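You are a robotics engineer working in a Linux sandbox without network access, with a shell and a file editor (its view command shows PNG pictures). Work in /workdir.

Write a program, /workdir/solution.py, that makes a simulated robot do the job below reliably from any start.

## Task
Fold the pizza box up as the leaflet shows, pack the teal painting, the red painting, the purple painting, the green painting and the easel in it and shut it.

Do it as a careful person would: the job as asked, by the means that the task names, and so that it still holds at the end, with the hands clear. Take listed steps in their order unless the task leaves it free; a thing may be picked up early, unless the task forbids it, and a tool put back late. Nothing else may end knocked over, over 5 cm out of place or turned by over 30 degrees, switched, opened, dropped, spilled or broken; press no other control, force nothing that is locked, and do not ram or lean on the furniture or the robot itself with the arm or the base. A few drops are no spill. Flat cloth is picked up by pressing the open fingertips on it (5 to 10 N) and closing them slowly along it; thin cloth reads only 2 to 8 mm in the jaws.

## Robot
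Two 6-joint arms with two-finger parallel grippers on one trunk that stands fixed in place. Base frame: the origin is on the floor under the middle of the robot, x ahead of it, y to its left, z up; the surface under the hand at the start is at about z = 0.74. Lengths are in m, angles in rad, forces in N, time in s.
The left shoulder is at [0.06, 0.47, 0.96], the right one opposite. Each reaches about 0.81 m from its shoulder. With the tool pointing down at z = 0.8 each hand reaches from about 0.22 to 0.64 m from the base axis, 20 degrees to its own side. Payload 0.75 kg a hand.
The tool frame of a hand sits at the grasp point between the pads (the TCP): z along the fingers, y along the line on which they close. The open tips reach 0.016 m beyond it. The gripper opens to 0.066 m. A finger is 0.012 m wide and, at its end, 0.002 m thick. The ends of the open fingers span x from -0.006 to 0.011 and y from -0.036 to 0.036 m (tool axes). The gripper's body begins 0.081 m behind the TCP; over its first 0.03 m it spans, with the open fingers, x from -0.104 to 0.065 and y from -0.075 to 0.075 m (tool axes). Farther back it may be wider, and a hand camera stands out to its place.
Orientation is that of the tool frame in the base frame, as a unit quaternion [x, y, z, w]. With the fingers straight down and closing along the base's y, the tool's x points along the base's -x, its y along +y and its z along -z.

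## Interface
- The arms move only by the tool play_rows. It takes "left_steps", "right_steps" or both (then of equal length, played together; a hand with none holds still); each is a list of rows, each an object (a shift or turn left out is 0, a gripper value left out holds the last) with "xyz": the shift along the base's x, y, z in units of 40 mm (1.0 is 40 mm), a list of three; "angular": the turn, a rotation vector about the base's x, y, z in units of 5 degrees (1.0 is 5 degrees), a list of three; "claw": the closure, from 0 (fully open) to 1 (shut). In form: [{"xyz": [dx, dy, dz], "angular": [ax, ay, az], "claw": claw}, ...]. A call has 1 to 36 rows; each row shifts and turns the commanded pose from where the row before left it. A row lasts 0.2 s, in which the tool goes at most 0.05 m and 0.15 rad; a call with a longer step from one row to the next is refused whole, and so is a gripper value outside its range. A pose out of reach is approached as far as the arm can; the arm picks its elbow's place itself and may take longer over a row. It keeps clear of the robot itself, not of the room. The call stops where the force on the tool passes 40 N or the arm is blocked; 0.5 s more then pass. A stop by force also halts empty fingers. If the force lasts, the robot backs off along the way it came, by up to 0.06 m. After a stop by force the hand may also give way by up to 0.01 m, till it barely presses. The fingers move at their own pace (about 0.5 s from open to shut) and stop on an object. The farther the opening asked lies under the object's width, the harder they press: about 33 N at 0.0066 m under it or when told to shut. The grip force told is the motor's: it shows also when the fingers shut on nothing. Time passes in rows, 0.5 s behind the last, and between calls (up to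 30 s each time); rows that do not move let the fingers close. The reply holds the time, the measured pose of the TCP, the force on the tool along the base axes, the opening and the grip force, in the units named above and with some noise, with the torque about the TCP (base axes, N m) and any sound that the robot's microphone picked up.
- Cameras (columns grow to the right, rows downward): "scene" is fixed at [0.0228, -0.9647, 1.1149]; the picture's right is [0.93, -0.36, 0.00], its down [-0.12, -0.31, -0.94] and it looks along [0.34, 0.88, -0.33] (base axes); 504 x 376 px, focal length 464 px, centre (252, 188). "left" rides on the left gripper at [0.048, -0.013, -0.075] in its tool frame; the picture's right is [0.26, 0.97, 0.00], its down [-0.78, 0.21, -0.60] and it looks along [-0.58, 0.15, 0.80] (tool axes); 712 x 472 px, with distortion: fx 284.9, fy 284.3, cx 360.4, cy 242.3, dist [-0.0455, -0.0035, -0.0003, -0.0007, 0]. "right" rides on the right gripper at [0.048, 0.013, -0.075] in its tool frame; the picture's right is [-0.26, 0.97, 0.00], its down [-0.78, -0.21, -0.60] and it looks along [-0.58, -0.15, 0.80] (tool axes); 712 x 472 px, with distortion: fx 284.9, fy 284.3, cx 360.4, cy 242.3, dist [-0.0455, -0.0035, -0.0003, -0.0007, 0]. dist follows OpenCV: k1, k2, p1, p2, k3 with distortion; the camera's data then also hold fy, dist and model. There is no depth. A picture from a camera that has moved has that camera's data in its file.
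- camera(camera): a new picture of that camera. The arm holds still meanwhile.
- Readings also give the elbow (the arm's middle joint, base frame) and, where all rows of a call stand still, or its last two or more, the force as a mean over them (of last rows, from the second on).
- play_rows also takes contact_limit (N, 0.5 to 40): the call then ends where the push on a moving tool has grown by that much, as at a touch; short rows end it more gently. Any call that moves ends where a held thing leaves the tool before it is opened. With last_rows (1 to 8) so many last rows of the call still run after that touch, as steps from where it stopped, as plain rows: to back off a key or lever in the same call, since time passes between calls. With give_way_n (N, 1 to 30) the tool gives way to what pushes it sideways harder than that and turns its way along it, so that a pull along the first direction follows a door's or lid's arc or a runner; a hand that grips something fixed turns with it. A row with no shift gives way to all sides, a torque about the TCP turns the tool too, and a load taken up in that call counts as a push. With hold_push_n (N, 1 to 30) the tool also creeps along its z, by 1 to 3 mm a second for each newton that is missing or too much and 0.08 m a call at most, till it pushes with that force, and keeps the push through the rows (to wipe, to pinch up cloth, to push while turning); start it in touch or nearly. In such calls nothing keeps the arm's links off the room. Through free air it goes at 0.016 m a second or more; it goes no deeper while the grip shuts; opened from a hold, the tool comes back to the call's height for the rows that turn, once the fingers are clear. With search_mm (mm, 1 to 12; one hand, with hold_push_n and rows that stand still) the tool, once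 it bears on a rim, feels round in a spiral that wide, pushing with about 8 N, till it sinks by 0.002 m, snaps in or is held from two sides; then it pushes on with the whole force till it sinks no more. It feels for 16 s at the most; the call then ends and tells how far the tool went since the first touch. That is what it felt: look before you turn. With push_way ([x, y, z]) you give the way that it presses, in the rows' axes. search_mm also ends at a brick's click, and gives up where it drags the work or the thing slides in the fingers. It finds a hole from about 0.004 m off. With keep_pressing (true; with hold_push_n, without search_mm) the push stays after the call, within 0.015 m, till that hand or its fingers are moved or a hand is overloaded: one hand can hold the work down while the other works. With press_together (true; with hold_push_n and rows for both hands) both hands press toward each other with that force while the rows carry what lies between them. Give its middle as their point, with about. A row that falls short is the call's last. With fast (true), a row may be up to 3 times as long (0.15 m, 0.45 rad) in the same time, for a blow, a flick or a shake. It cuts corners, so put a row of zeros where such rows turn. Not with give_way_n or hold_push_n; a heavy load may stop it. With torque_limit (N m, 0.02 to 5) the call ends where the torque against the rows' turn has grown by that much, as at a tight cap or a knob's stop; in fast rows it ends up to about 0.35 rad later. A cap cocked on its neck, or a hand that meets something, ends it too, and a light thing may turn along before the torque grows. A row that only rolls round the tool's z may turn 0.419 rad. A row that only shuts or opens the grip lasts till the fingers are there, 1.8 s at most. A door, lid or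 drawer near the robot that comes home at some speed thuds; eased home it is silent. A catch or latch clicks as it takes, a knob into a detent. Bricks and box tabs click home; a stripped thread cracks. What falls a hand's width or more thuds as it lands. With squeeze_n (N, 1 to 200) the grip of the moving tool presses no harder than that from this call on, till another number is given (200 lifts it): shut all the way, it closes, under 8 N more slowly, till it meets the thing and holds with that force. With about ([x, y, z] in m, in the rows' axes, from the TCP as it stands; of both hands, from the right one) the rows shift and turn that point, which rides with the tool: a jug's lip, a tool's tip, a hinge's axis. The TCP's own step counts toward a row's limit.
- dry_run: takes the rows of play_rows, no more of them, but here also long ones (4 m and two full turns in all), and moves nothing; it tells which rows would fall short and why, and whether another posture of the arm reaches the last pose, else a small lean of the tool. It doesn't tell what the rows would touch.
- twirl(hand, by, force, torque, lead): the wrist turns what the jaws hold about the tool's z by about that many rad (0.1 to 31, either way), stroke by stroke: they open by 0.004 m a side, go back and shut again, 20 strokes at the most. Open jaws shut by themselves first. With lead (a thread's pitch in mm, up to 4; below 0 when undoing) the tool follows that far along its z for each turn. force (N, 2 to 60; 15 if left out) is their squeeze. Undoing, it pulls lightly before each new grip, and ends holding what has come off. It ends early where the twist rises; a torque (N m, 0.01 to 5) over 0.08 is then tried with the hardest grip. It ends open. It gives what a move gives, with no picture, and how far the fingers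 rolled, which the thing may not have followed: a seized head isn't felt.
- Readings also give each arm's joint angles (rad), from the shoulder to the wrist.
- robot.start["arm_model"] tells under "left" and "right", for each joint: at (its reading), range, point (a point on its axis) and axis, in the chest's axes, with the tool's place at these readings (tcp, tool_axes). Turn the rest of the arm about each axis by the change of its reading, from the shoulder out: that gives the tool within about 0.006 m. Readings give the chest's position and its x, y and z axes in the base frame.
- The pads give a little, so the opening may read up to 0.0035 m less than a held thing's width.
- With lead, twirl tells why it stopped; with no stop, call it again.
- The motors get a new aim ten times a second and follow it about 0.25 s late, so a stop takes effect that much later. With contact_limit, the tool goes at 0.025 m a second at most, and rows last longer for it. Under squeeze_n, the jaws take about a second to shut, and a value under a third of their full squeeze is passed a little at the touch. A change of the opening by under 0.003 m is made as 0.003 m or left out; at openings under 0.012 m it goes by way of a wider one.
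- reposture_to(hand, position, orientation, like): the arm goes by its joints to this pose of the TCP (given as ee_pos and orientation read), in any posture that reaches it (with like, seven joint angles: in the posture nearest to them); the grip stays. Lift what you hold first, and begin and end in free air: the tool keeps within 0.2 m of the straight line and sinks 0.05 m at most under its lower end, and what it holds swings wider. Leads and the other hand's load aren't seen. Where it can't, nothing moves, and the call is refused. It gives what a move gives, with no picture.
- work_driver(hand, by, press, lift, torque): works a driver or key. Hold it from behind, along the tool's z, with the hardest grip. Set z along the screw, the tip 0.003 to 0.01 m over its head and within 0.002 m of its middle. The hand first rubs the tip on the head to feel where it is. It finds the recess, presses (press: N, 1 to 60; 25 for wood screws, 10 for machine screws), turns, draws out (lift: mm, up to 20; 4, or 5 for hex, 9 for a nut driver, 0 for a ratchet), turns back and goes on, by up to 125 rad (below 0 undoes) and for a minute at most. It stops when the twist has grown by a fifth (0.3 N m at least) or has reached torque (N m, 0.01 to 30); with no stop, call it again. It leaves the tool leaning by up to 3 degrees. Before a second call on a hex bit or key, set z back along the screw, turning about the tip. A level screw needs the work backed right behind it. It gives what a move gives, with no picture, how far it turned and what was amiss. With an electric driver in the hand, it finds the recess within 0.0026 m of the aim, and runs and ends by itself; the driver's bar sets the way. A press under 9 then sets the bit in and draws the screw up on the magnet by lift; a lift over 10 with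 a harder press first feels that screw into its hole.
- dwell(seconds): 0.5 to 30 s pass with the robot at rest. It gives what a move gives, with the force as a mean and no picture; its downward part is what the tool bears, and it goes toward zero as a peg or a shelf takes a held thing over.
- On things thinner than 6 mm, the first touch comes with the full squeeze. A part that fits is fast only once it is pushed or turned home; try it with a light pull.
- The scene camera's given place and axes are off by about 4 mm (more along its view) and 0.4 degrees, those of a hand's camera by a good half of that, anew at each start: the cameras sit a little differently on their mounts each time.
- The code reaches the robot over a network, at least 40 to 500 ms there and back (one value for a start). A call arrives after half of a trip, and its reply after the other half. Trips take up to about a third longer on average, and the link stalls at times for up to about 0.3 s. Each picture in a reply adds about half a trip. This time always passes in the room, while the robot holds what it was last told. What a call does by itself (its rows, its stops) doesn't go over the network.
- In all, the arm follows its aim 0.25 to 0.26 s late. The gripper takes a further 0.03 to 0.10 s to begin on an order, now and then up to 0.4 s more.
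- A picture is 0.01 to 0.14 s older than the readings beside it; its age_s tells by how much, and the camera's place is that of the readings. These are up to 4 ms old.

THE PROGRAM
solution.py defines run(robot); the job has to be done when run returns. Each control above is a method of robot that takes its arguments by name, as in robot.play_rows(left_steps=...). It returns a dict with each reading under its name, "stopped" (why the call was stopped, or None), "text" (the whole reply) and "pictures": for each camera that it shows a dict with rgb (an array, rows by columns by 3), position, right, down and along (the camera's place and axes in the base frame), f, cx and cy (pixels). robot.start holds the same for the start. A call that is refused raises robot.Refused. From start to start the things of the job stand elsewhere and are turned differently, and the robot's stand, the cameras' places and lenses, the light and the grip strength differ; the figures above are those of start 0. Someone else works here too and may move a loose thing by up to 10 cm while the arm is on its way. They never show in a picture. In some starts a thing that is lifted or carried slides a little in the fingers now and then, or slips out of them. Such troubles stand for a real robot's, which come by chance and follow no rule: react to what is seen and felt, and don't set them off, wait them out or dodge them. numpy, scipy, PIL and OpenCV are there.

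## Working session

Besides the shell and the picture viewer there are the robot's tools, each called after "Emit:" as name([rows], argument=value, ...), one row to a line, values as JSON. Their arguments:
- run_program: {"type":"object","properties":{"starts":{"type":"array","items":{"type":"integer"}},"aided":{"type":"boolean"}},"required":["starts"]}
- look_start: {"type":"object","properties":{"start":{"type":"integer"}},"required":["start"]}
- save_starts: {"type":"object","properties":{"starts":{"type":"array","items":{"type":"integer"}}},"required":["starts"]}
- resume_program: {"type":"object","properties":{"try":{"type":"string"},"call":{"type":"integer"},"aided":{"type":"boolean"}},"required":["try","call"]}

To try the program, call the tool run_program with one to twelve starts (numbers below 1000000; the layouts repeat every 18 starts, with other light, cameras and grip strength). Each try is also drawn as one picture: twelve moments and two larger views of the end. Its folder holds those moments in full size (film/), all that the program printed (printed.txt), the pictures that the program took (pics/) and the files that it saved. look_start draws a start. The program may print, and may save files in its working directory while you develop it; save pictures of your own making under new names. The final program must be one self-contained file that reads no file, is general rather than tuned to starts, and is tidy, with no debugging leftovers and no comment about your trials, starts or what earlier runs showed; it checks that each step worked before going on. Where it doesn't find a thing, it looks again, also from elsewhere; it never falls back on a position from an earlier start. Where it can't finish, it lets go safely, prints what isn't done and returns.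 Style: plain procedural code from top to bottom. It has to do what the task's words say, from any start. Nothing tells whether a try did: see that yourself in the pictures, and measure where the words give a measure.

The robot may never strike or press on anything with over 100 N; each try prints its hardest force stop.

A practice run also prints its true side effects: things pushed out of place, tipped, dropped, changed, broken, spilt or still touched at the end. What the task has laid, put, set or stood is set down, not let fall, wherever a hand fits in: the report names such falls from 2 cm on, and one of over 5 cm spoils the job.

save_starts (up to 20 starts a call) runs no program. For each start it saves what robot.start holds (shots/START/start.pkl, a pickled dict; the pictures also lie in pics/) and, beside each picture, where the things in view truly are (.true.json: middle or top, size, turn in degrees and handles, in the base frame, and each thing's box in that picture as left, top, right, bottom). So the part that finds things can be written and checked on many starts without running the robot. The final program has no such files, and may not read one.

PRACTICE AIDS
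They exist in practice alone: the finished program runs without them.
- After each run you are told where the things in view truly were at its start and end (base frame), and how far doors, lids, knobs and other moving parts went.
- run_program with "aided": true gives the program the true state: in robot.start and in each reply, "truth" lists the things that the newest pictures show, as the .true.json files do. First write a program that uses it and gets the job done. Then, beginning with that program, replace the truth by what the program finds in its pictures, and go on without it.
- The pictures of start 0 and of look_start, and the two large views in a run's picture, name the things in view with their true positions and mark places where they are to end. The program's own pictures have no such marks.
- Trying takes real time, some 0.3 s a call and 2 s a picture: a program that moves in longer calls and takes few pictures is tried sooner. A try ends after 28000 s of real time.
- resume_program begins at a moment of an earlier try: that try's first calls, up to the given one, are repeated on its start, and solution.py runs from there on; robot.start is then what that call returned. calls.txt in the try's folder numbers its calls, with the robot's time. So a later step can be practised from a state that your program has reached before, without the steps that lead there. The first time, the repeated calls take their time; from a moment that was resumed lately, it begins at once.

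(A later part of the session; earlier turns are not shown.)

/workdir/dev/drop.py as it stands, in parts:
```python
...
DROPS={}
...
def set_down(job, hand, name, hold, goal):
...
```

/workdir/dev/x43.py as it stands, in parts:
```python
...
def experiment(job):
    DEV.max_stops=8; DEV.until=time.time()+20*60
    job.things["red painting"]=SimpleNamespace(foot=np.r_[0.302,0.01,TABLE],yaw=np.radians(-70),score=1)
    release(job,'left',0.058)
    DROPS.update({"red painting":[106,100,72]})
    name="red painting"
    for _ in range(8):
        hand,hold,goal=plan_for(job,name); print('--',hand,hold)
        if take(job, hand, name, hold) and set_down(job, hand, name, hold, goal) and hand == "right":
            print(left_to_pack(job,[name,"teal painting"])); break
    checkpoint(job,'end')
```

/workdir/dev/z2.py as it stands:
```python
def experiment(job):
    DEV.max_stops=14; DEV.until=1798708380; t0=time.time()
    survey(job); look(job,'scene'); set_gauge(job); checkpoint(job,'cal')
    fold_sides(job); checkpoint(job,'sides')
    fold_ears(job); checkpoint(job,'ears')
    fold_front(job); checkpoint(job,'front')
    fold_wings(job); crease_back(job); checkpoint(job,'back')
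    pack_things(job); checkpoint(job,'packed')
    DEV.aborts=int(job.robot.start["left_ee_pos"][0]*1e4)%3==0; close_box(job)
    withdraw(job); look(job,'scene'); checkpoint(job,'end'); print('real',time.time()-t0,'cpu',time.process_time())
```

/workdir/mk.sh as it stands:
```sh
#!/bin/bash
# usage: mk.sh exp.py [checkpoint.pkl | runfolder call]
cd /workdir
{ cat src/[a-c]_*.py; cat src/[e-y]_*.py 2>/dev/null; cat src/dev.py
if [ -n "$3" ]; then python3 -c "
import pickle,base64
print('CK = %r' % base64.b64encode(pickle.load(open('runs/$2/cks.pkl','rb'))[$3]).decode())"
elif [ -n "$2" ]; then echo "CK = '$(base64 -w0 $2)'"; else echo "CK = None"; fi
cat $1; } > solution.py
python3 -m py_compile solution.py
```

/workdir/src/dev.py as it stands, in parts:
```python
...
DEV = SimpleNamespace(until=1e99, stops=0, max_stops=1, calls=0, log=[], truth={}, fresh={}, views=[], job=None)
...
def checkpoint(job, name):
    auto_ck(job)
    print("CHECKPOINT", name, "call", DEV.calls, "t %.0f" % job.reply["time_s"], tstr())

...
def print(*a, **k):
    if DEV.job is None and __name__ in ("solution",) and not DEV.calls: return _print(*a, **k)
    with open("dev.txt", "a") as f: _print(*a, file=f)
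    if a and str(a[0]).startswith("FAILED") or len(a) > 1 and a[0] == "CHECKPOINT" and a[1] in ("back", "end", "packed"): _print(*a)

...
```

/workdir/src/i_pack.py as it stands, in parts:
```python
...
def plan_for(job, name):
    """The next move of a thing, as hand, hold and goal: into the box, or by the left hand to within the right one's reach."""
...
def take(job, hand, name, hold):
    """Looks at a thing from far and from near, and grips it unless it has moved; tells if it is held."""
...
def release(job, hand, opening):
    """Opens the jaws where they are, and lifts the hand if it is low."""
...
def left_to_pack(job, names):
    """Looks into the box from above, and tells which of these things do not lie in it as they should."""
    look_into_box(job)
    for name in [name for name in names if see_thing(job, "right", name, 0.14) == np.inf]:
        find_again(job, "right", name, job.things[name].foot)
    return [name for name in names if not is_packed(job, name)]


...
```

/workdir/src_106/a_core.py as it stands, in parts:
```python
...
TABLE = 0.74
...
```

```bash
cd /workdir; cat runs/108*/dev.txt | cut -c1-170
```

```text
-- right (0, 0)
698 seen red p [304.2   7.1 740. ] y-72 s0.81 box [-39.8 190.8] err [0.  0.5 0. ] y-1 tilt 0
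700 seen red p [304.2   6.4 740. ] y-73 s0.86 box [-39.8 190.1] err [ 0.  -0.2  0. ] y-2 tilt 0
706 grip right tip [303.5   6.1 742.6] op 49.3 F [-2.3 -3.2  3.4] t 1739
707 DROP red painting 106
710    true red p box [  6.2 154.9] z [ 0. 16.] tilt 180 yaw 98
above [  8.3 154.5] 0.4017561242935505 [ 10.5 166.5] 167.99999999999997 0.17786409965408012
717 found red p [354.3 -29.8 740. ] y10 s0.51 box [  9.4 152.7] err [ 1.4 -2.   0. ] y2 tilt 180
-- right (0, 0)
720 seen red p [353.5 -28.3 740. ] y8 s0.56 box [  8.7 154.2] err [ 0.6 -0.5  0. ] y0 tilt 180
722 seen red p [353.5 -28.3 740. ] y6 s0.53 box [  8.7 154.2] err [ 0.6 -0.5  0. ] y-2 tilt 180
728 grip right tip [354.2 -27.3 745. ] op 49.3 F [-3.3 -2.9  4.6] t 1783
729 DROP red painting 100
  TXT 730 heard: thud
732    true red p box [ -53.  -329.9] z [-740. -690.] tilt 90 yaw 55
above [ 97.5 216.6] 7.220361212319328e-17 [105.  202.1] 114.0 8.136834849702129e-17
FAILED not found: the red painting
```

```bash
cd /workdir && sed -i 's/\[106,100,72\]/[112,111,88,66]/; s/range(8)/range(10)/' dev/x43.py; ./mk.sh dev/x43.py 095_start33 692
```

```text
(no output)
```

Emit:
resume_program(try="095_start33", call=692, aided=true)

```text
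start 33: the program ran to its end; ended at 1827 s after 58 calls; force stops 0; side effects: mini red was dropped, not set down; picture: runs/109_start33/film.png
truly, at the start (base frame, m): pizza box middle [0.469, -0.201, 0.741], turned 164.0 degrees; teal painting middle [0.504, 0.084, 0.757], turned 8.0 degrees; pizza box inside top [0.469, -0.202, 0.743], turned 164.0 degrees; red painting middle [0.593, 0.097, 0.757], turned 9.0 degrees; purple painting middle [0.49, 0.179, 0.757], turned 7.0 degrees; green painting middle [0.58, 0.191, 0.757], turned 10.0 degrees; easel middle [0.521, 0.279, 0.758], turned 8.0 degrees; pizza box right side middle [0.353, -0.167, 0.741], turned to 0.0 degrees (shut 90.0, open 0.0); pizza box right front ear middle [0.386, -0.054, 0.741], turned to -0.0 degrees (shut 90.0, open 0.0); pizza box right back ear middle [0.322, -0.278, 0.741], turned to 0.0 degrees (shut 90.0, open 0.0); mini painting board middle [0.535, 0.185, 0.744], turned 8.0 degrees; pizza box front wall middle [0.501, -0.089, 0.741], turned to -0.0 degrees (shut 90.0, open 0.0); pizza box wall top middle [0.508, -0.063, 0.741], turned to -0.0 degrees (shut 90.0, open 0.0); pizza box inner wall middle [0.516, -0.037, 0.741], turned to 0.0 degrees (shut 90.0, open 0.0); pizza box back wall middle [0.437, -0.312, 0.741], turned to -0.0 degrees (shut 90.0, open 0.0); pizza box right lid wing middle [0.299, -0.391, 0.741], turned to 0.0 degrees (shut 90.0, open 0.0)
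truly, at the end (base frame, m): pizza box middle [0.349, -0.179, 0.741], turned -179.0 degrees; teal painting middle [0.407, -0.212, 0.751], turned -88.0 degrees; pizza box inside top [0.349, -0.181, 0.743], turned -179.0 degrees; red painting middle [0.193, 0.051, 0.054], turned -169.0 degrees; purple painting middle [0.49, 0.179, 0.757], turned 7.0 degrees; green painting middle [0.58, 0.191, 0.757], turned 10.0 degrees; easel middle [0.521, 0.279, 0.758], turned 8.0 degrees; pizza box lid flap middle [0.355, -0.442, 0.901], turned to 48.7 degrees (shut 90.0, open 0.0); pizza box right lid wing middle [0.262, -0.369, 0.841], turned to 94.2 degrees (shut 90.0, open 0.0); pizza box lid middle [0.353, -0.376, 0.825], turned to 6.4 degrees (shut 90.0, open 0.0); pizza box left lid wing middle [0.443, -0.364, 0.841], turned to 95.5 degrees (shut 90.0, open 0.0); pizza box right back ear middle [0.281, -0.271, 0.766], turned to 84.8 degrees (shut 90.0, open 0.0); pizza box back wall middle [0.351, -0.291, 0.755], turned to 34.1 degrees (shut 90.0, open 0.0); pizza box left back ear middle [0.42, -0.268, 0.766], turned to 84.8 degrees (shut 90.0, open 0.0); pizza box right side middle [0.252, -0.181, 0.766], turned to 89.6 degrees (shut 90.0, open 0.0); pizza box left side middle [0.445, -0.177, 0.766], turned to 89.6 degrees (shut 90.0, open 0.0)
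truly, parts that move: pizza box right side turns from 90 (shut) to 0 (open) degrees: 0 at the start, 0 to 89.6 on the way, 89.6 at the end; pizza box right front ear turns from 90 (shut) to 0 (open) degrees: -0 at the start, -0 to 89.6 on the way, 89.6 at the end; pizza box right back ear turns from 90 (shut) to 0 (open) degrees: 0 at the start, 0 to 84.8 on the way, 84.8 at the end; pizza box front wall turns from 90 (shut) to 0 (open) degrees: -0 at the start, -0 to 89.4 on the way, 89.4 at the end; pizza box wall top turns from 90 (shut) to 0 (open) degrees: -0 at the start, -0 to 93.7 on the way, 93.7 at the end; pizza box inner wall turns from 90 (shut) to 0 (open) degrees: 0 at the start, 0 to 85.5 on the way, 85.5 at the end; pizza box back wall turns from 90 (shut) to 0 (open) degrees: -0 at the start, -0 to 34.2 on the way, 34.1 at the end; pizza box right lid wing turns from 90 (shut) to 0 (open) degrees: 0 at the start, 0 to 94.2 on the way, 94.2 at the end
FAILED not found: the red painting
```

```bash
cd /workdir; cat runs/109*/dev.txt | cut -c1-170
```

```text
-- right (0, 0)
698 seen red p [303.5   7.7 740. ] y-70 s0.81 box [-40.5 191.4] err [-0.7  1.1  0. ] y1 tilt 0
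700 seen red p [303.5   6.9 740. ] y-71 s0.86 box [-40.5 190.6] err [-0.7  0.3  0. ] y0 tilt 0
706 grip right tip [302.9   6.1 741.8] op 49.1 F [-2.7 -5.1  2.8] t 1738
707 DROP red painting 112
710    true red p box [  3.4 154.2] z [ 0. 16.] tilt 180 yaw 99
above [  5.4 154.1] 0.4879541704731603 [  8.  165.5] 147.00000000000003 0.21859751591066115
717 found red p [350.5 -30.6 740. ] y10 s0.51 box [  5.6 152. ] err [ 0.6 -1.9  0. ] y1 tilt 180
-- right (0, 0)
720 seen red p [349.8 -29.1 740. ] y8 s0.55 box [  5.  153.5] err [-0.1 -0.4  0. ] y-1 tilt 180
722 seen red p [349.1 -29.1 740. ] y10 s0.55 box [  4.3 153.5] err [-0.8 -0.4  0. ] y1 tilt 180
728 grip right tip [350.7 -29.  744.3] op 49.5 F [-4.8 -7.7  2.9] t 1784
729 DROP red painting 111
  TXT 730 heard: thud
732    true red p box [-204.4  218.8] z [-614. -571.] tilt 32 yaw 26
above [100.8 228.1] 7.816886445320161e-17 [ 80.8 215.1] 116.00000000000001 1.0565866632670405e-16
FAILED not found: the red painting
```

```bash
cd /workdir && cat dev/drop.py > dev/x43.py; cat >> dev/x43.py <<'EOT'
def experiment(job):
    DEV.max_stops=8; DEV.until=time.time()+20*60
    job.things["red painting"]=SimpleNamespace(foot=np.r_[0.302,0.01,TABLE],yaw=np.radians(-70),score=1)
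    release(job,'left',0.058)
    DROPS.update({"red painting":[119],"teal painting":[68]})
    for name in ("teal painting","red painting"):
      for _ in range(6):
        hand,hold,goal=plan_for(job,name); print('--',hand,hold)
        if take(job, hand, name, hold) and set_down(job, hand, name, hold, goal) and hand == "right":
            print(left_to_pack(job,[name])); break
    checkpoint(job,'end')
EOT
./mk.sh dev/x43.py 095_start33 692
```

```text
(no output)
```

Emit:
resume_program(try="095_start33", call=692, aided=true)

```text
start 33: the program ran to its end; ended at 1855 s after 74 calls; force stops 0; side effects: none; picture: runs/110_start33/film.png
truly, at the start (base frame, m): pizza box middle [0.469, -0.201, 0.741], turned 164.0 degrees; teal painting middle [0.504, 0.084, 0.757], turned 8.0 degrees; pizza box inside top [0.469, -0.202, 0.743], turned 164.0 degrees; red painting middle [0.593, 0.097, 0.757], turned 9.0 degrees; purple painting middle [0.49, 0.179, 0.757], turned 7.0 degrees; green painting middle [0.58, 0.191, 0.757], turned 10.0 degrees; easel middle [0.521, 0.279, 0.758], turned 8.0 degrees; pizza box right side middle [0.353, -0.167, 0.741], turned to 0.0 degrees (shut 90.0, open 0.0); pizza box right front ear middle [0.386, -0.054, 0.741], turned to -0.0 degrees (shut 90.0, open 0.0); pizza box right back ear middle [0.322, -0.278, 0.741], turned to 0.0 degrees (shut 90.0, open 0.0); mini painting board middle [0.535, 0.185, 0.744], turned 8.0 degrees; pizza box front wall middle [0.501, -0.089, 0.741], turned to -0.0 degrees (shut 90.0, open 0.0); pizza box wall top middle [0.508, -0.063, 0.741], turned to -0.0 degrees (shut 90.0, open 0.0); pizza box inner wall middle [0.516, -0.037, 0.741], turned to 0.0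 degrees (shut 90.0, open 0.0); pizza box back wall middle [0.437, -0.312, 0.741], turned to -0.0 degrees (shut 90.0, open 0.0); pizza box right lid wing middle [0.299, -0.391, 0.741], turned to 0.0 degrees (shut 90.0, open 0.0)
truly, at the end (base frame, m): pizza box middle [0.348, -0.186, 0.741], turned -177.0 degrees; teal painting middle [0.407, -0.217, 0.751], turned 94.0 degrees; pizza box inside top [0.348, -0.188, 0.743], turned -177.0 degrees; red painting middle [0.351, -0.215, 0.751], turned 91.0 degrees; purple painting middle [0.49, 0.179, 0.757], turned 7.0 degrees; green painting middle [0.58, 0.191, 0.757], turned 10.0 degrees; easel middle [0.521, 0.279, 0.758], turned 8.0 degrees; pizza box right lid wing middle [0.268, -0.381, 0.838], turned to 94.2 degrees (shut 90.0, open 0.0); pizza box lid middle [0.359, -0.386, 0.821], turned to 5.9 degrees (shut 90.0, open 0.0); pizza box lid flap middle [0.362, -0.454, 0.894], turned to 48.7 degrees (shut 90.0, open 0.0); pizza box right back ear middle [0.283, -0.28, 0.766], turned to 84.5 degrees (shut 90.0, open 0.0); pizza box right side middle [0.252, -0.191, 0.766], turned to 89.6 degrees (shut 90.0, open 0.0); pizza box left lid wing middle [0.448, -0.372, 0.838], turned to 95.5 degrees (shut 90.0, open 0.0); pizza box back wall middle [0.354, -0.298, 0.754], turned to 32.5 degrees (shut 90.0, open 0.0); pizza box wall top middle [0.344, -0.098, 0.789], turned to 93.7 degrees (shut 90.0, open 0.0); pizza box left back ear middle [0.423, -0.273, 0.766], turned to 84.5 degrees (shut 90.0, open 0.0)
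truly, parts that move: pizza box right side turns from 90 (shut) to 0 (open) degrees: 0 at the start, 0 to 89.6 on the way, 89.6 at the end; pizza box right front ear turns from 90 (shut) to 0 (open) degrees: -0 at the start, -0 to 89.6 on the way, 89.6 at the end; pizza box right back ear turns from 90 (shut) to 0 (open) degrees: 0 at the start, 0 to 84.8 on the way, 84.5 at the end; pizza box front wall turns from 90 (shut) to 0 (open) degrees: -0 at the start, -0 to 89.4 on the way, 89.4 at the end; pizza box wall top turns from 90 (shut) to 0 (open) degrees: -0 at the start, -0 to 93.7 on the way, 93.7 at the end; pizza box inner wall turns from 90 (shut) to 0 (open) degrees: 0 at the start, 0 to 85.5 on the way, 85.5 at the end; pizza box back wall turns from 90 (shut) to 0 (open) degrees: -0 at the start, -0 to 34.2 on the way, 32.5 at the end; pizza box right lid wing turns from 90 (shut) to 0 (open) degrees: 0 at the start, 0 to 94.2 on the way, 94.2 at the end
CHECKPOINT end call 766 t 1853 348 -186 y3 t0 | s90,90 fe90,90 be84,84 F89,94,86 w96,94,49 L32,6
```

```bash
cd /workdir; cat runs/110*/dev.txt | cut -c1-170
```

```text
-- right (90, 0)
698 seen teal  [ 408.  -217.1  743. ] y-89 s0.91 box [ 58.6 -35.9] err [ 0.5 -0.9  0. ] y-1 tilt 0
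700 seen teal  [ 408.  -217.1  743. ] y-90 s0.94 box [ 58.6 -35.9] err [ 0.5 -0.9  0. ] y-2 tilt 0
705 grip right tip [ 406.5 -216.8  747.9] op 49.5 F [-4.2 -3.   5. ] t 1735
706 DROP teal painting 68
709    true teal  box [69.6 42.3] z [ 3. 55.] tilt 109 yaw 94
above [80.1 30.5] 0.3937410276204185 [72.  33.8] 93.0 0.4953937820416164
stroke (-1, 0) 0.5 [ 0.1 -1.  -0. ]
712 stroked [74 -6 89.5][74 -6 89.5] op0 gf25 F[1 1 -5] 349 -179 y1 t0 | s90,90 fe90,90 be85,85 F89,94,86 w96,94,49 L34,6
714    true teal  box [69.8 18.6] z [ 3. 19.] tilt 180 yaw 92
above [70.8 17.3] 0.6345645391253633 [61.2 19.1] 98.00000000000001 0.25893764766734545
714 again teal  [ 418.9 -163.6  743. ] y0 s0.63 box [70.8 17.3] err [ 0.  -0.4  0. ] y-2 tilt 180
-- right (0, 0)
716 seen teal  [ 418.9 -164.3  743. ] y2 s0.59 box [70.8 16.6] err [ 0.  -1.1  0. ] y0 tilt 180
718 seen teal  [ 418.2 -164.3  743. ] y0 s0.61 box [70.1 16.6] err [-0.7 -1.1  0. ] y-2 tilt 180
722 grip right tip [ 417.5 -164.4  747.5] op 49.3 F [4.4 4.2 6.2] t 1776
725 down right tip [ 405.8 -216.   747.3] op 49.3 F [-1.6 -1.6  9.1] t 1784
730 locate 349 -183 y1 err [-0.6  0.2  0.3] n119 s0.93 d0.7 
731 seen teal  [ 406.4 -217.   743. ] y-0 s0.63 box [ 56.9 -35.7] err [-0.  -0.8  0. ] y-3 tilt 180
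[]
-- right (0, 0)
733 seen red p [303.5   7.  740. ] y-70 s0.82 box [-40.2 190.8] err [-0.7  0.4  0. ] y1 tilt 0
735 seen red p [303.5   7.  740. ] y-71 s0.87 box [-40.2 190.8] err [-0.7  0.4  0. ] y0 tilt 0
741 grip right tip [302.9   6.  743.7] op 49.5 F [0.7 2.  4.7] t 1806
742 DROP red painting 119
745    true red p box [-31.  129.2] z [ 0. 16.] tilt 0 yaw -146
above [-31.6 127.2] 0.7918762015565093 [-36.9 125.8] 178.0 0.6771988368270421
stroke (1, 30) -0.4189781950555871 [-1.  0.  0.]
747    true red p box [-31.  129.2] z [ 0. 16.] tilt 0 yaw -146
above [-31.7 127.2] 0.7779288311608064 [-37.6 126.6] -5.0 0.6716425925658502
747 again red p [313.7 -56.4 740. ] y33 s0.78 box [-31.7 127.2] err [-0.   0.1  0. ] y-1 tilt 0
-- right (90, 0)
749 seen red p [312.3 -56.4 740. ] y33 s0.60 box [-33.1 127.2] err [-1.4  0.1  0. ] y-1 tilt 0
751 seen red p [313.  -57.1 740. ] y35 s0.63 box [-32.4 126.5] err [-0.7 -0.6  0. ] y1 tilt 0
754 grip right tip [312.7 -56.2 745. ] op 49.5 F [0.6 1.  5.8] t 1833
758 down right tip [ 348.6 -218.2  747.8] op 49.5 F [-3.1 -3.7  9.1] t 1845
763 locate 348 -190 y3 err [-0.4  0.1  0.5] n109 s0.81 d0.7 
765 overview 348 -189 y3 err [-0.9  0.9  0.6] n252 s0.68 d0.5 
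766 seen red p [ 351.8 -219.2  743. ] y-89 s0.68 box [  2.3 -30. ] err [ 0.4 -0.4  0. ] y0 tilt 0
[]
CHECKPOINT end call 766 t 1853 348 -186 y3 t0 | s90,90 fe90,90 be84,84 F89,94,86 w96,94,49 L32,6
```

```bash
cd /workdir; ls; cat mkz.sh; cat mk.sh; wc -l src/*.py; ls dev | tail -20
```

```text
__pycache__
dev
last.sh
mk.sh
mkm.sh
mkz.sh
pics
runs
shots
show.sh
solution.py
src
src_106
start0
tmp
#!/bin/bash
cat > /workdir/dev/z2.py <<EOT
def experiment(job):
    DEV.max_stops=14; DEV.until=$(( $(date +%s) + ${1:-80}*60 )); t0=time.time()
    survey(job); look(job,'scene'); set_gauge(job); checkpoint(job,'cal')
    fold_sides(job); checkpoint(job,'sides')
    fold_ears(job); checkpoint(job,'ears')
    fold_front(job); checkpoint(job,'front')
    fold_wings(job); crease_back(job); checkpoint(job,'back')
    pack_things(job); checkpoint(job,'packed')
    DEV.aborts=int(job.robot.start["left_ee_pos"][0]*1e4)%3==0; close_box(job)
    withdraw(job); look(job,'scene'); checkpoint(job,'end'); print('real',time.time()-t0,'cpu',time.process_time())
EOT
cd /workdir && ./mk.sh dev/z2.py
#!/bin/bash
# usage: mk.sh exp.py [checkpoint.pkl | runfolder call]
cd /workdir
{ cat src/[a-c]_*.py; cat src/[e-y]_*.py 2>/dev/null; cat src/dev.py
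if [ -n "$3" ]; then python3 -c "
import pickle,base64
print('CK = %r' % base64.b64encode(pickle.load(open('runs/$2/cks.pkl','rb'))[$3]).decode())"
elif [ -n "$2" ]; then echo "CK = '$(base64 -w0 $2)'"; else echo "CK = None"; fi
cat $1; } > solution.py
python3 -m py_compile solution.py
   371 src/a_core.py
   270 src/b_box.py
   113 src/b_track.py
   215 src/c_survey.py
   181 src/dev.py
   445 src/e_fold.py
   179 src/f_hem.py
   208 src/g_lid.py
   130 src/h_find.py
   237 src/i_pack.py
    29 src/j_main.py
  2378 total
x37.py
x38.py
x39.py
x4.py
x40.py
x41.py
x42.py
x43.py
x5.py
x6.py
x7.py
x8.py
x9.py
y1.py
y2.py
y3.py
y4.py
y5.py
z1.py
z2.py
```

```bash
cd /workdir; cat src/a_core.py
```

```text
"""Fold a pizza box from its flat blank, pack four paintings and an easel in it, and shut it."""
import re
from types import SimpleNamespace

import cv2
import numpy as np
from scipy.ndimage import map_coordinates
from scipy.optimize import least_squares
from scipy.spatial.distance import cdist
from scipy.spatial.transform import Rotation

HANDS = ("left", "right")
JOINTS = [0, 1, 3, 4, 5, 6]     # the third of the seven listed joints is a dummy
TABLE = 0.74
TABLE_TINT = np.array([0.975, 0.99, 1.035])
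TIP = 0.0152                    # the fingertips lie this far beyond the TCP
JAW = 0.066
EX, EY, EZ = np.eye(3)
DOWN = np.diag([-1.0, 1.0, -1.0])
BODY_X = 0.185                  # the hands have to stay ahead of the robot's body
SHADE_X = 0.215                 # nearer than this, the body hides or darkens the table
BOARD = np.array([0.3, 0.22, 0.009])
LEAFLET_X = 0.53                # beyond this the leaflet stands, leaning back
HULL = np.array([[0, 78, -72], [0, -78, -72], [0, 78, -96], [0, -78, -96], [60, 0, -75], [-104, 0, -120], [0, 0, 15]]) / 1000
# Balls that cover a hand: middle in the tool frame, radius.
BALLS = np.array([[4, 0, 2, 14], [0, 0, -35, 32], [0, 55, -84, 30], [0, -55, -84, 30], [0, 0, -84, 32], [52, 0, -82, 28],
                  [-50, 0, -120, 32], [-82, 0, -120, 30], [0, 0, -130, 42], [0, 0, -190, 45]]) / 1000


class Failed(Exception):
    """A step could not be done."""


# ---------------------------------------------------------------- rotations

def turn(axis, angle):
    """Rotation matrix about a unit axis (angle in rad)."""
    x, y, z = axis
    c, s = np.cos(angle), np.sin(angle)
    k = 1 - c
    return np.array([[c + x * x * k, x * y * k - z * s, x * z * k + y * s],
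                     [y * x * k + z * s, c + y * y * k, y * z * k - x * s],
                     [z * x * k - y * s, z * y * k + x * s, c + z * z * k]])


def deg(axis, angle):
    return turn(axis, np.radians(angle))


def from_vec(vec):
    angle = np.linalg.norm(vec)
    return turn(np.asarray(vec) / angle, angle) if angle > 1e-12 else np.eye(3)


def to_vec(rot):
    vec = 0.5 * np.array([rot[2, 1] - rot[1, 2], rot[0, 2] - rot[2, 0], rot[1, 0] - rot[0, 1]])
    sine, cosine = np.linalg.norm(vec), 0.5 * (np.trace(rot) - 1)
    if cosine < -0.9:
        return Rotation.from_matrix(rot).as_rotvec()
    return vec * (np.arctan2(sine, cosine) / sine) if sine > 1e-12 else vec


def nearest_rotation(matrix):
    u, _, vt = np.linalg.svd(matrix)
    return u @ vt


def unit(vec):
    return np.asarray(vec, float) / np.linalg.norm(vec)


def mm(*values):
    return np.array(values, float) / 1000


# ---------------------------------------------------------------- arm model

# The tool rests short of its command: per joint by friction (against the last motion) and by sag.
# Parameters: command offset (6), friction (6), sag per N m (4), friction per N m (2).
LAG_GUESS = 1e-3 * np.array([0, 0, 0, 0, 0, 0, 2.4, 4, 8.3, 2.2, 3.6, 2.6, -2.1, -2.4, -11, -6, 1.25, -0.55])
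LAG_SPREAD = 1e-3 * np.array([4, 4, 4, 10, 10, 10, 1, 2.5, 2.5, 1, 1.5, 1, 0.4, 0.6, 3, 2, 0.3, 0.3])
# The readings are off by joint zeros (6) and flex per N m (2); the camera by its mount (3 + 3).
FLAW_GUESS = np.r_[np.zeros(6), -0.0008, -0.0014, np.zeros(6)]
FLAW_SPREAD = np.r_[0.01, 0.015, 0.015, 0.04, 0.04, 0.05, 0.0006, 0.001, [0.002] * 3, [0.004] * 3]
STIFFNESS = np.array([215, 215, 200, 45, 48, 35.0])     # N m / rad


def claw_for(opening):
    return float(np.clip(1 - opening / JAW, 0, 1))


def make_arm(start, hand):
    model = start["arm_model"][hand]
    chest, origin = np.array(start["chest axes"]).T, np.array(start["chest position"])
    axes = np.array(model["axis"])[JOINTS] @ chest.T
    arm = SimpleNamespace(
        hand=hand, at=np.array(model["at"])[JOINTS], limits=np.array(model["range"])[JOINTS],
        points=np.array(model["point"])[JOINTS] @ chest.T + origin,
        axes=axes / np.linalg.norm(axes, axis=1)[:, None], tcp=chest @ model["tcp"] + origin,
        tool=nearest_rotation(chest @ np.array(model["tool_axes"]).T),
        flaw=FLAW_GUESS.copy(), lag=LAG_GUESS.copy(), lag_cov=np.diag(LAG_SPREAD ** 2), side=np.zeros(6),
        aim=None, anchor=None)
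    read_arm(arm, start)
    arm.command = command_for(arm, arm.q)
    arm.claw = claw_for(arm.opening)
    return arm


def chain(arm, q):
    """TCP position and rotation, and each joint's point and axis, at these joint angles."""
    rot, shift, points, axes = np.eye(3), np.zeros(3), [], []
    for point, axis, angle in zip(arm.points, arm.axes, q - arm.at):
        points.append(rot @ point + shift)
        axes.append(rot @ axis)
        rot = rot @ turn(axis, angle)
        shift = points[-1] - rot @ point
    return rot @ arm.tcp + shift, rot @ arm.tool, np.array(points), np.array(axes)


def jacobian(pos, points, axes):
    return np.vstack([np.cross(axes, pos - points).T, axes.T])


def solve_joints(arm, pos, rot, q):
    """Joint angles near q for a pose, and what is left of the pose error."""
    for _ in range(50):
        p, r, points, axes = chain(arm, q)
        error = np.r_[pos - p, to_vec(rot @ r.T)]
        if np.abs(error).max() < 2e-5:
            break
        jac = jacobian(p, points, axes)
        step = np.linalg.solve(jac.T @ jac + 1e-5 * np.eye(6), jac.T @ error)
        q = np.clip(q + step * min(1, 0.3 / np.abs(step).max()), *arm.limits.T)
    return q, np.abs(error).max()


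def weight_torques(arm, q):
    pos, rot, points, axes = chain(arm, q)
    torques = np.zeros(6)
    for count, centre, mass in ((2, (points[1] + points[2]) / 2, 0.8), (3, (points[2] + points[4]) / 2, 0.9),
                                (6, pos - 0.13 * rot[:, 2], 1.0)):
        lever = centre - points[:count]
        torques[:count] += 9.81 * mass * (axes[:count, 1] * lever[:, 0] - axes[:count, 0] * lever[:, 1])
    return torques


def joint_error(flaw, torques):
    """True joint angles less the read ones."""
    return flaw[:6] + np.r_[0, flaw[6:8] * (torques[1:3] - [7.0, 4.0]), 0, 0, 0]


def read_arm(arm, reply):
    hand = arm.hand
    arm.read = np.array(reply[hand + "_ee_pos"]), Rotation.from_quat(reply[hand + "_orientation"]).as_matrix()
    arm.q = solve_joints(arm, *arm.read, np.array(reply[hand + "_joint angles"])[JOINTS])[0]
    arm.opening = reply[hand + "_opening"]
    arm.force = np.array(reply[hand + "_ft_force"])


def true_joints(arm):
    return arm.q + joint_error(arm.flaw, weight_torques(arm, arm.q))


def true_pose(arm):
    return chain(arm, true_joints(arm))[:2]


def lag_terms(arm, q, side):
    """Matrix from the lag parameters to the command's lead over the pose (position, rotation)."""
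    pos, rot, points, axes = chain(arm, q)
    jac, torques = jacobian(pos, points, axes), weight_torques(arm, q)
    offset = np.eye(6)
    offset[3:, 3:] = rot
    return pos, rot, jac, np.hstack([offset, jac * side, (jac * torques)[:, 1:5], (jac * side * np.abs(torques))[:, 1:3]])


def command_for(arm, q, wrench=np.zeros(6)):
    """The command for a pose. While the tool presses, friction is not allowed for, so that the force stays steady."""
    pos, rot, jac, terms = lag_terms(arm, q, arm.side * max(1 - np.linalg.norm(wrench[:3]) / 8, 0))
    lead = terms @ arm.lag + jac @ (jac.T @ wrench / STIFFNESS)
    return pos + lead[:3], from_vec(lead[3:]) @ rot


def friction_at(arm, tip, a, b):
    """The force that the joints' friction takes from a fingertip that stands still while the tool turns from a to b."""
    q = solve_joints(arm, a.pos, a.rot, posture_for(arm, a.pos, a.rot))[0]
    side = np.clip((solve_joints(arm, b.pos, b.rot, q)[0] - q) / 0.02, -1, 1)
    lead = side * (arm.lag[6:12] + np.r_[0, arm.lag[16:] * np.abs(weight_torques(arm, q)[1:3]), 0, 0, 0])
    jac = jacobian(tip, *chain(arm, q)[2:])[:3]
    return np.linalg.solve(jac / STIFFNESS @ jac.T, jac @ lead)


def learn_lag(arm):
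    """Kalman update of the lag model from a move that ended in free air."""
    pos, rot, _, terms = lag_terms(arm, arm.q, arm.side)
    lead = np.r_[arm.command[0] - pos, to_vec(arm.command[1] @ rot.T)]
    cov = arm.lag_cov + np.diag(np.r_[[0.0005] * 3, [0.001] * 3, np.zeros(12)] ** 2)
    spread = terms @ cov @ terms.T + np.diag(np.r_[[0.0006] * 3, [0.0025] * 3] ** 2)
    surprise = lead - terms @ arm.lag
    if surprise @ np.linalg.solve(spread, surprise) > 60:
        cov = cov + np.diag(np.r_[surprise[:3], [np.linalg.norm(surprise[3:])] * 3, np.zeros(12)] ** 2)
        spread = terms @ cov @ terms.T + np.diag(np.r_[[0.0006] * 3, [0.0025] * 3] ** 2)
    gain = cov @ terms.T @ np.linalg.inv(spread)
    arm.lag = arm.lag + gain @ surprise
    arm.lag_cov = cov - gain @ terms @ cov


# ---------------------------------------------------------------- motion

def take_reply(job, reply):
    job.reply = reply
    job.clicked |= "click" in reply["text"]
    for arm in job.arms.values():
        read_arm(arm, reply)
    return reply


def pose(pos, rot, opening=None, wrench=np.zeros(6)):
    """A point of a path: true TCP pose, jaw opening, and the force and torque that the tool is to exert."""
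    return SimpleNamespace(pos=np.array(pos, float), rot=rot, opening=opening, wrench=wrench)


def commands_along(arm, path):
    """Commanded poses that make the true tool follow a path, with friction and sag allowed for,
    and the rows that each needs: while the tool presses, no joint is to turn fast."""
    q_true, anchor, commands = true_joints(arm), arm.anchor if arm.aim else arm.q, []
    for point in path:
        before, (q_true, miss) = q_true, solve_joints(arm, point.pos, point.rot, q_true)
        if miss > 0.003:
            raise Failed("the %s arm cannot reach %s" % (arm.hand, np.round(point.pos, 3)))
        q = q_true - joint_error(arm.flaw, weight_torques(arm, q_true))
        reverse = (q - anchor) * arm.side < -0.0015
        onward = ((q - anchor) * arm.side > 0) | ((arm.side == 0) & (np.abs(q - anchor) > 0.0015))
        arm.side = np.where(reverse | onward, np.sign(q - anchor), arm.side)
        anchor = np.where(reverse | onward, q, anchor)
        commands.append((*command_for(arm, q, point.wrench), point.opening, point.wrench.any() * np.abs(q_true - before).max() / 0.07))
    arm.aim, arm.anchor = path[-1], anchor
    return commands


def rows_for(job, paths):
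    """The rows of each hand for paths of equal length, and the number of the point that each row goes to."""
    commands = {hand: commands_along(job.arms[hand], path) for hand, path in paths.items()}
    rows, numbers = {hand: [] for hand in paths}, []
    for number, aims in enumerate(zip(*commands.values())):
        steps = {}
        for hand, (pos, rot, opening, _) in zip(paths, aims):
            arm = job.arms[hand]
            claw = arm.claw if opening is None else claw_for(opening)
            steps[hand] = pos - arm.command[0], to_vec(rot @ arm.command[1].T), claw
            arm.command, arm.claw = (pos, rot), claw
        parts = 1 + int(max(max(np.linalg.norm(shift) / 0.048, np.linalg.norm(spin) / 0.145, aim[3])
                            for (shift, spin, _), aim in zip(steps.values(), aims)))
        numbers += [number] * parts
        for hand, (shift, spin, claw) in steps.items():
            rows[hand] += [{"xyz": (shift / 0.04 / parts).tolist(),
                            "angular": (np.degrees(spin) / 5 / parts).tolist(), "claw": claw}] * parts
    return rows, numbers


def play(job, paths, free=True, carrying=False, **options):
    """Plays one path per hand, a row per point, and tells if it was not stopped. free: the tools end touching nothing stiff.
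    Card that slides in the jaws can be taken for a lost load: unless a thing is carried, the paths then go on."""
    count = max(len(path) for path in paths.values())
    paths = {hand: path + path[-1:] * (count - len(path)) for hand, path in paths.items()}
    rows, numbers = rows_for(job, paths)
    for first in range(0, len(numbers), 36):
        steps = {hand + "_steps": hand_rows[first:first + 36] for hand, hand_rows in rows.items()}
        reply = take_reply(job, job.robot.play_rows(**steps, **options))
        if reply["stopped"] or "out of reach" in reply["text"]:
            for arm in [job.arms[hand] for hand in HANDS if hand in paths or hand + " hand" in (reply["stopped"] or "")]:
                arm.side, arm.aim = np.zeros(6), None
                arm.command, arm.claw = command_for(arm, arm.q), arm.claw if carrying else claw_for(arm.opening)
                arm.lag_cov[:6, :6] += np.diag(LAG_SPREAD[:6] ** 2)
            slid = re.search(r"row (\d+).*held thing left", reply["stopped"] or "")
            if slid and not carrying:
                number = numbers[min(first + int(slid[1]), len(numbers)) - 1]
                return play(job, {hand: path[number:] + path[-1:] for hand, path in paths.items()}, free, **options)
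            return False
    if free:
        for hand in paths:
            learn_lag(job.arms[hand])
            job.arms[hand].aim = None
    return True


def between(a, b, step, ease=False):
    """Points from a (left out) to b, at most step metres or 6 * step rad apart."""
    spin = to_vec(b.rot @ a.rot.T)
    size = max(np.linalg.norm(b.pos - a.pos) / step, np.linalg.norm(spin) / min(6 * step, 0.13),
               np.linalg.norm(b.wrench[:3] - a.wrench[:3]) / (1500 * step))
    jaws = a.opening is not None and b.opening is not None
    if jaws:
        size = max(size, abs(b.opening - a.opening) / (2 * step))
    shares = list(np.linspace(0, 1, int(size) + 2)[1:])
    if ease and size > 1:
        shares[-1:] = [1 - 0.4 * shares[0], 1 - 0.1 * shares[0], 1]
    return [pose(a.pos + t * (b.pos - a.pos), from_vec(t * spin) @ a.rot,
                 a.opening + t * (b.opening - a.opening) if jaws else b.opening, a.wrench + t * (b.wrench - a.wrench))
            for t in shares]


def path_through(job, hand, points, step, start=None):
    last, path = start or job.arms[hand].aim or pose(*true_pose(job.arms[hand])), []
    for index, point in enumerate(points):
        path += between(last, point, step, ease=index == len(points) - 1 and step > 0.008)
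        last = point
    return path


def move(job, hand, *points, step=0.025, free=True, start=None, **options):
    """Straight moves through the given points."""
    return play(job, {hand: path_through(job, hand, points, step, start)}, free, **options)


def settle(job, hand, point, tolerance=0.0008):
    """Corrects what is left of the position error in free air."""
    for _ in range(3):
        if np.linalg.norm(true_pose(job.arms[hand])[0] - point.pos) < tolerance:
            break
        play(job, {hand: [point] * 2})


def posture_for(arm, pos, rot):
    """A first guess of the joints for a pose: elbow up, wrist bent down."""
    wrist = pos - 0.2 * rot[:, 2] - arm.points[1]
    q = np.array([np.arctan2(wrist[1], wrist[0]) * arm.axes[0, 2], 0.4, 1.4, 0.0, 1.2, 0.0])
    reached = chain(arm, q)[1]
    lean = np.cross(reached[:, 2], rot[:, 2])
    spin = to_vec(rot @ (from_vec(lean) @ reached).T)
    q[5] = np.clip(spin @ rot[:, 2] * np.sign(chain(arm, q)[3][5] @ reached[:, 2]), -3, 3)
    return q


def balls_of(arm, q):
    """Middles and radii of balls that cover a hand and its forearm."""
    pos, rot, points, _ = chain(arm, q)
    forearm = points[4] + np.linspace(0, 1, 6)[:, None] * (points[2] - points[4])
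    return np.vstack([pos + BALLS[:, :3] @ rot.T, forearm]), np.r_[BALLS[:, 3], [0.045] * 6]


def balls_now(job, hand):
    return balls_of(job.arms[hand], true_joints(job.arms[hand]))


def balls_along(arm, points):
    """The balls that cover an arm at all these poses."""
    q, balls = posture_for(arm, points[0].pos, points[0].rot), []
    for point in points:
        q = solve_joints(arm, point.pos, point.rot, q)[0]
        balls.append(balls_of(arm, q))
    return np.vstack([middles for middles, _ in balls]), np.concatenate([radii for _, radii in balls])


def gap_between(a, b):
    return (cdist(a[0], b[0]) - a[1][:, None] - b[1][None]).min()


def ease_of(arm, points, other=None):
    """The least room (rad) along a path to a joint limit, a singular posture, the robot's body or the other
    arm's balls; below 0: no way."""
    q, room = posture_for(arm, points[0].pos, points[0].rot), 0.5
    for point in points[:1] + [p for a, b in zip(points, points[1:]) for p in between(a, b, 0.03)]:
        q, miss = solve_joints(arm, point.pos, point.rot, q)
        if miss > 0.001:
            return -1 - miss
        gap = (point.pos + HULL @ point.rot.T)[:, 0].min() - BODY_X
        if other:
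            gap = min(gap, gap_between(balls_of(arm, q), other) / 2)
        room = min(room, (q - arm.limits[:, 0]).min(), (arm.limits[:, 1] - q).min(), q[2] - 0.4, abs(q[4]) - 0.15, 20 * gap)
    return room
```

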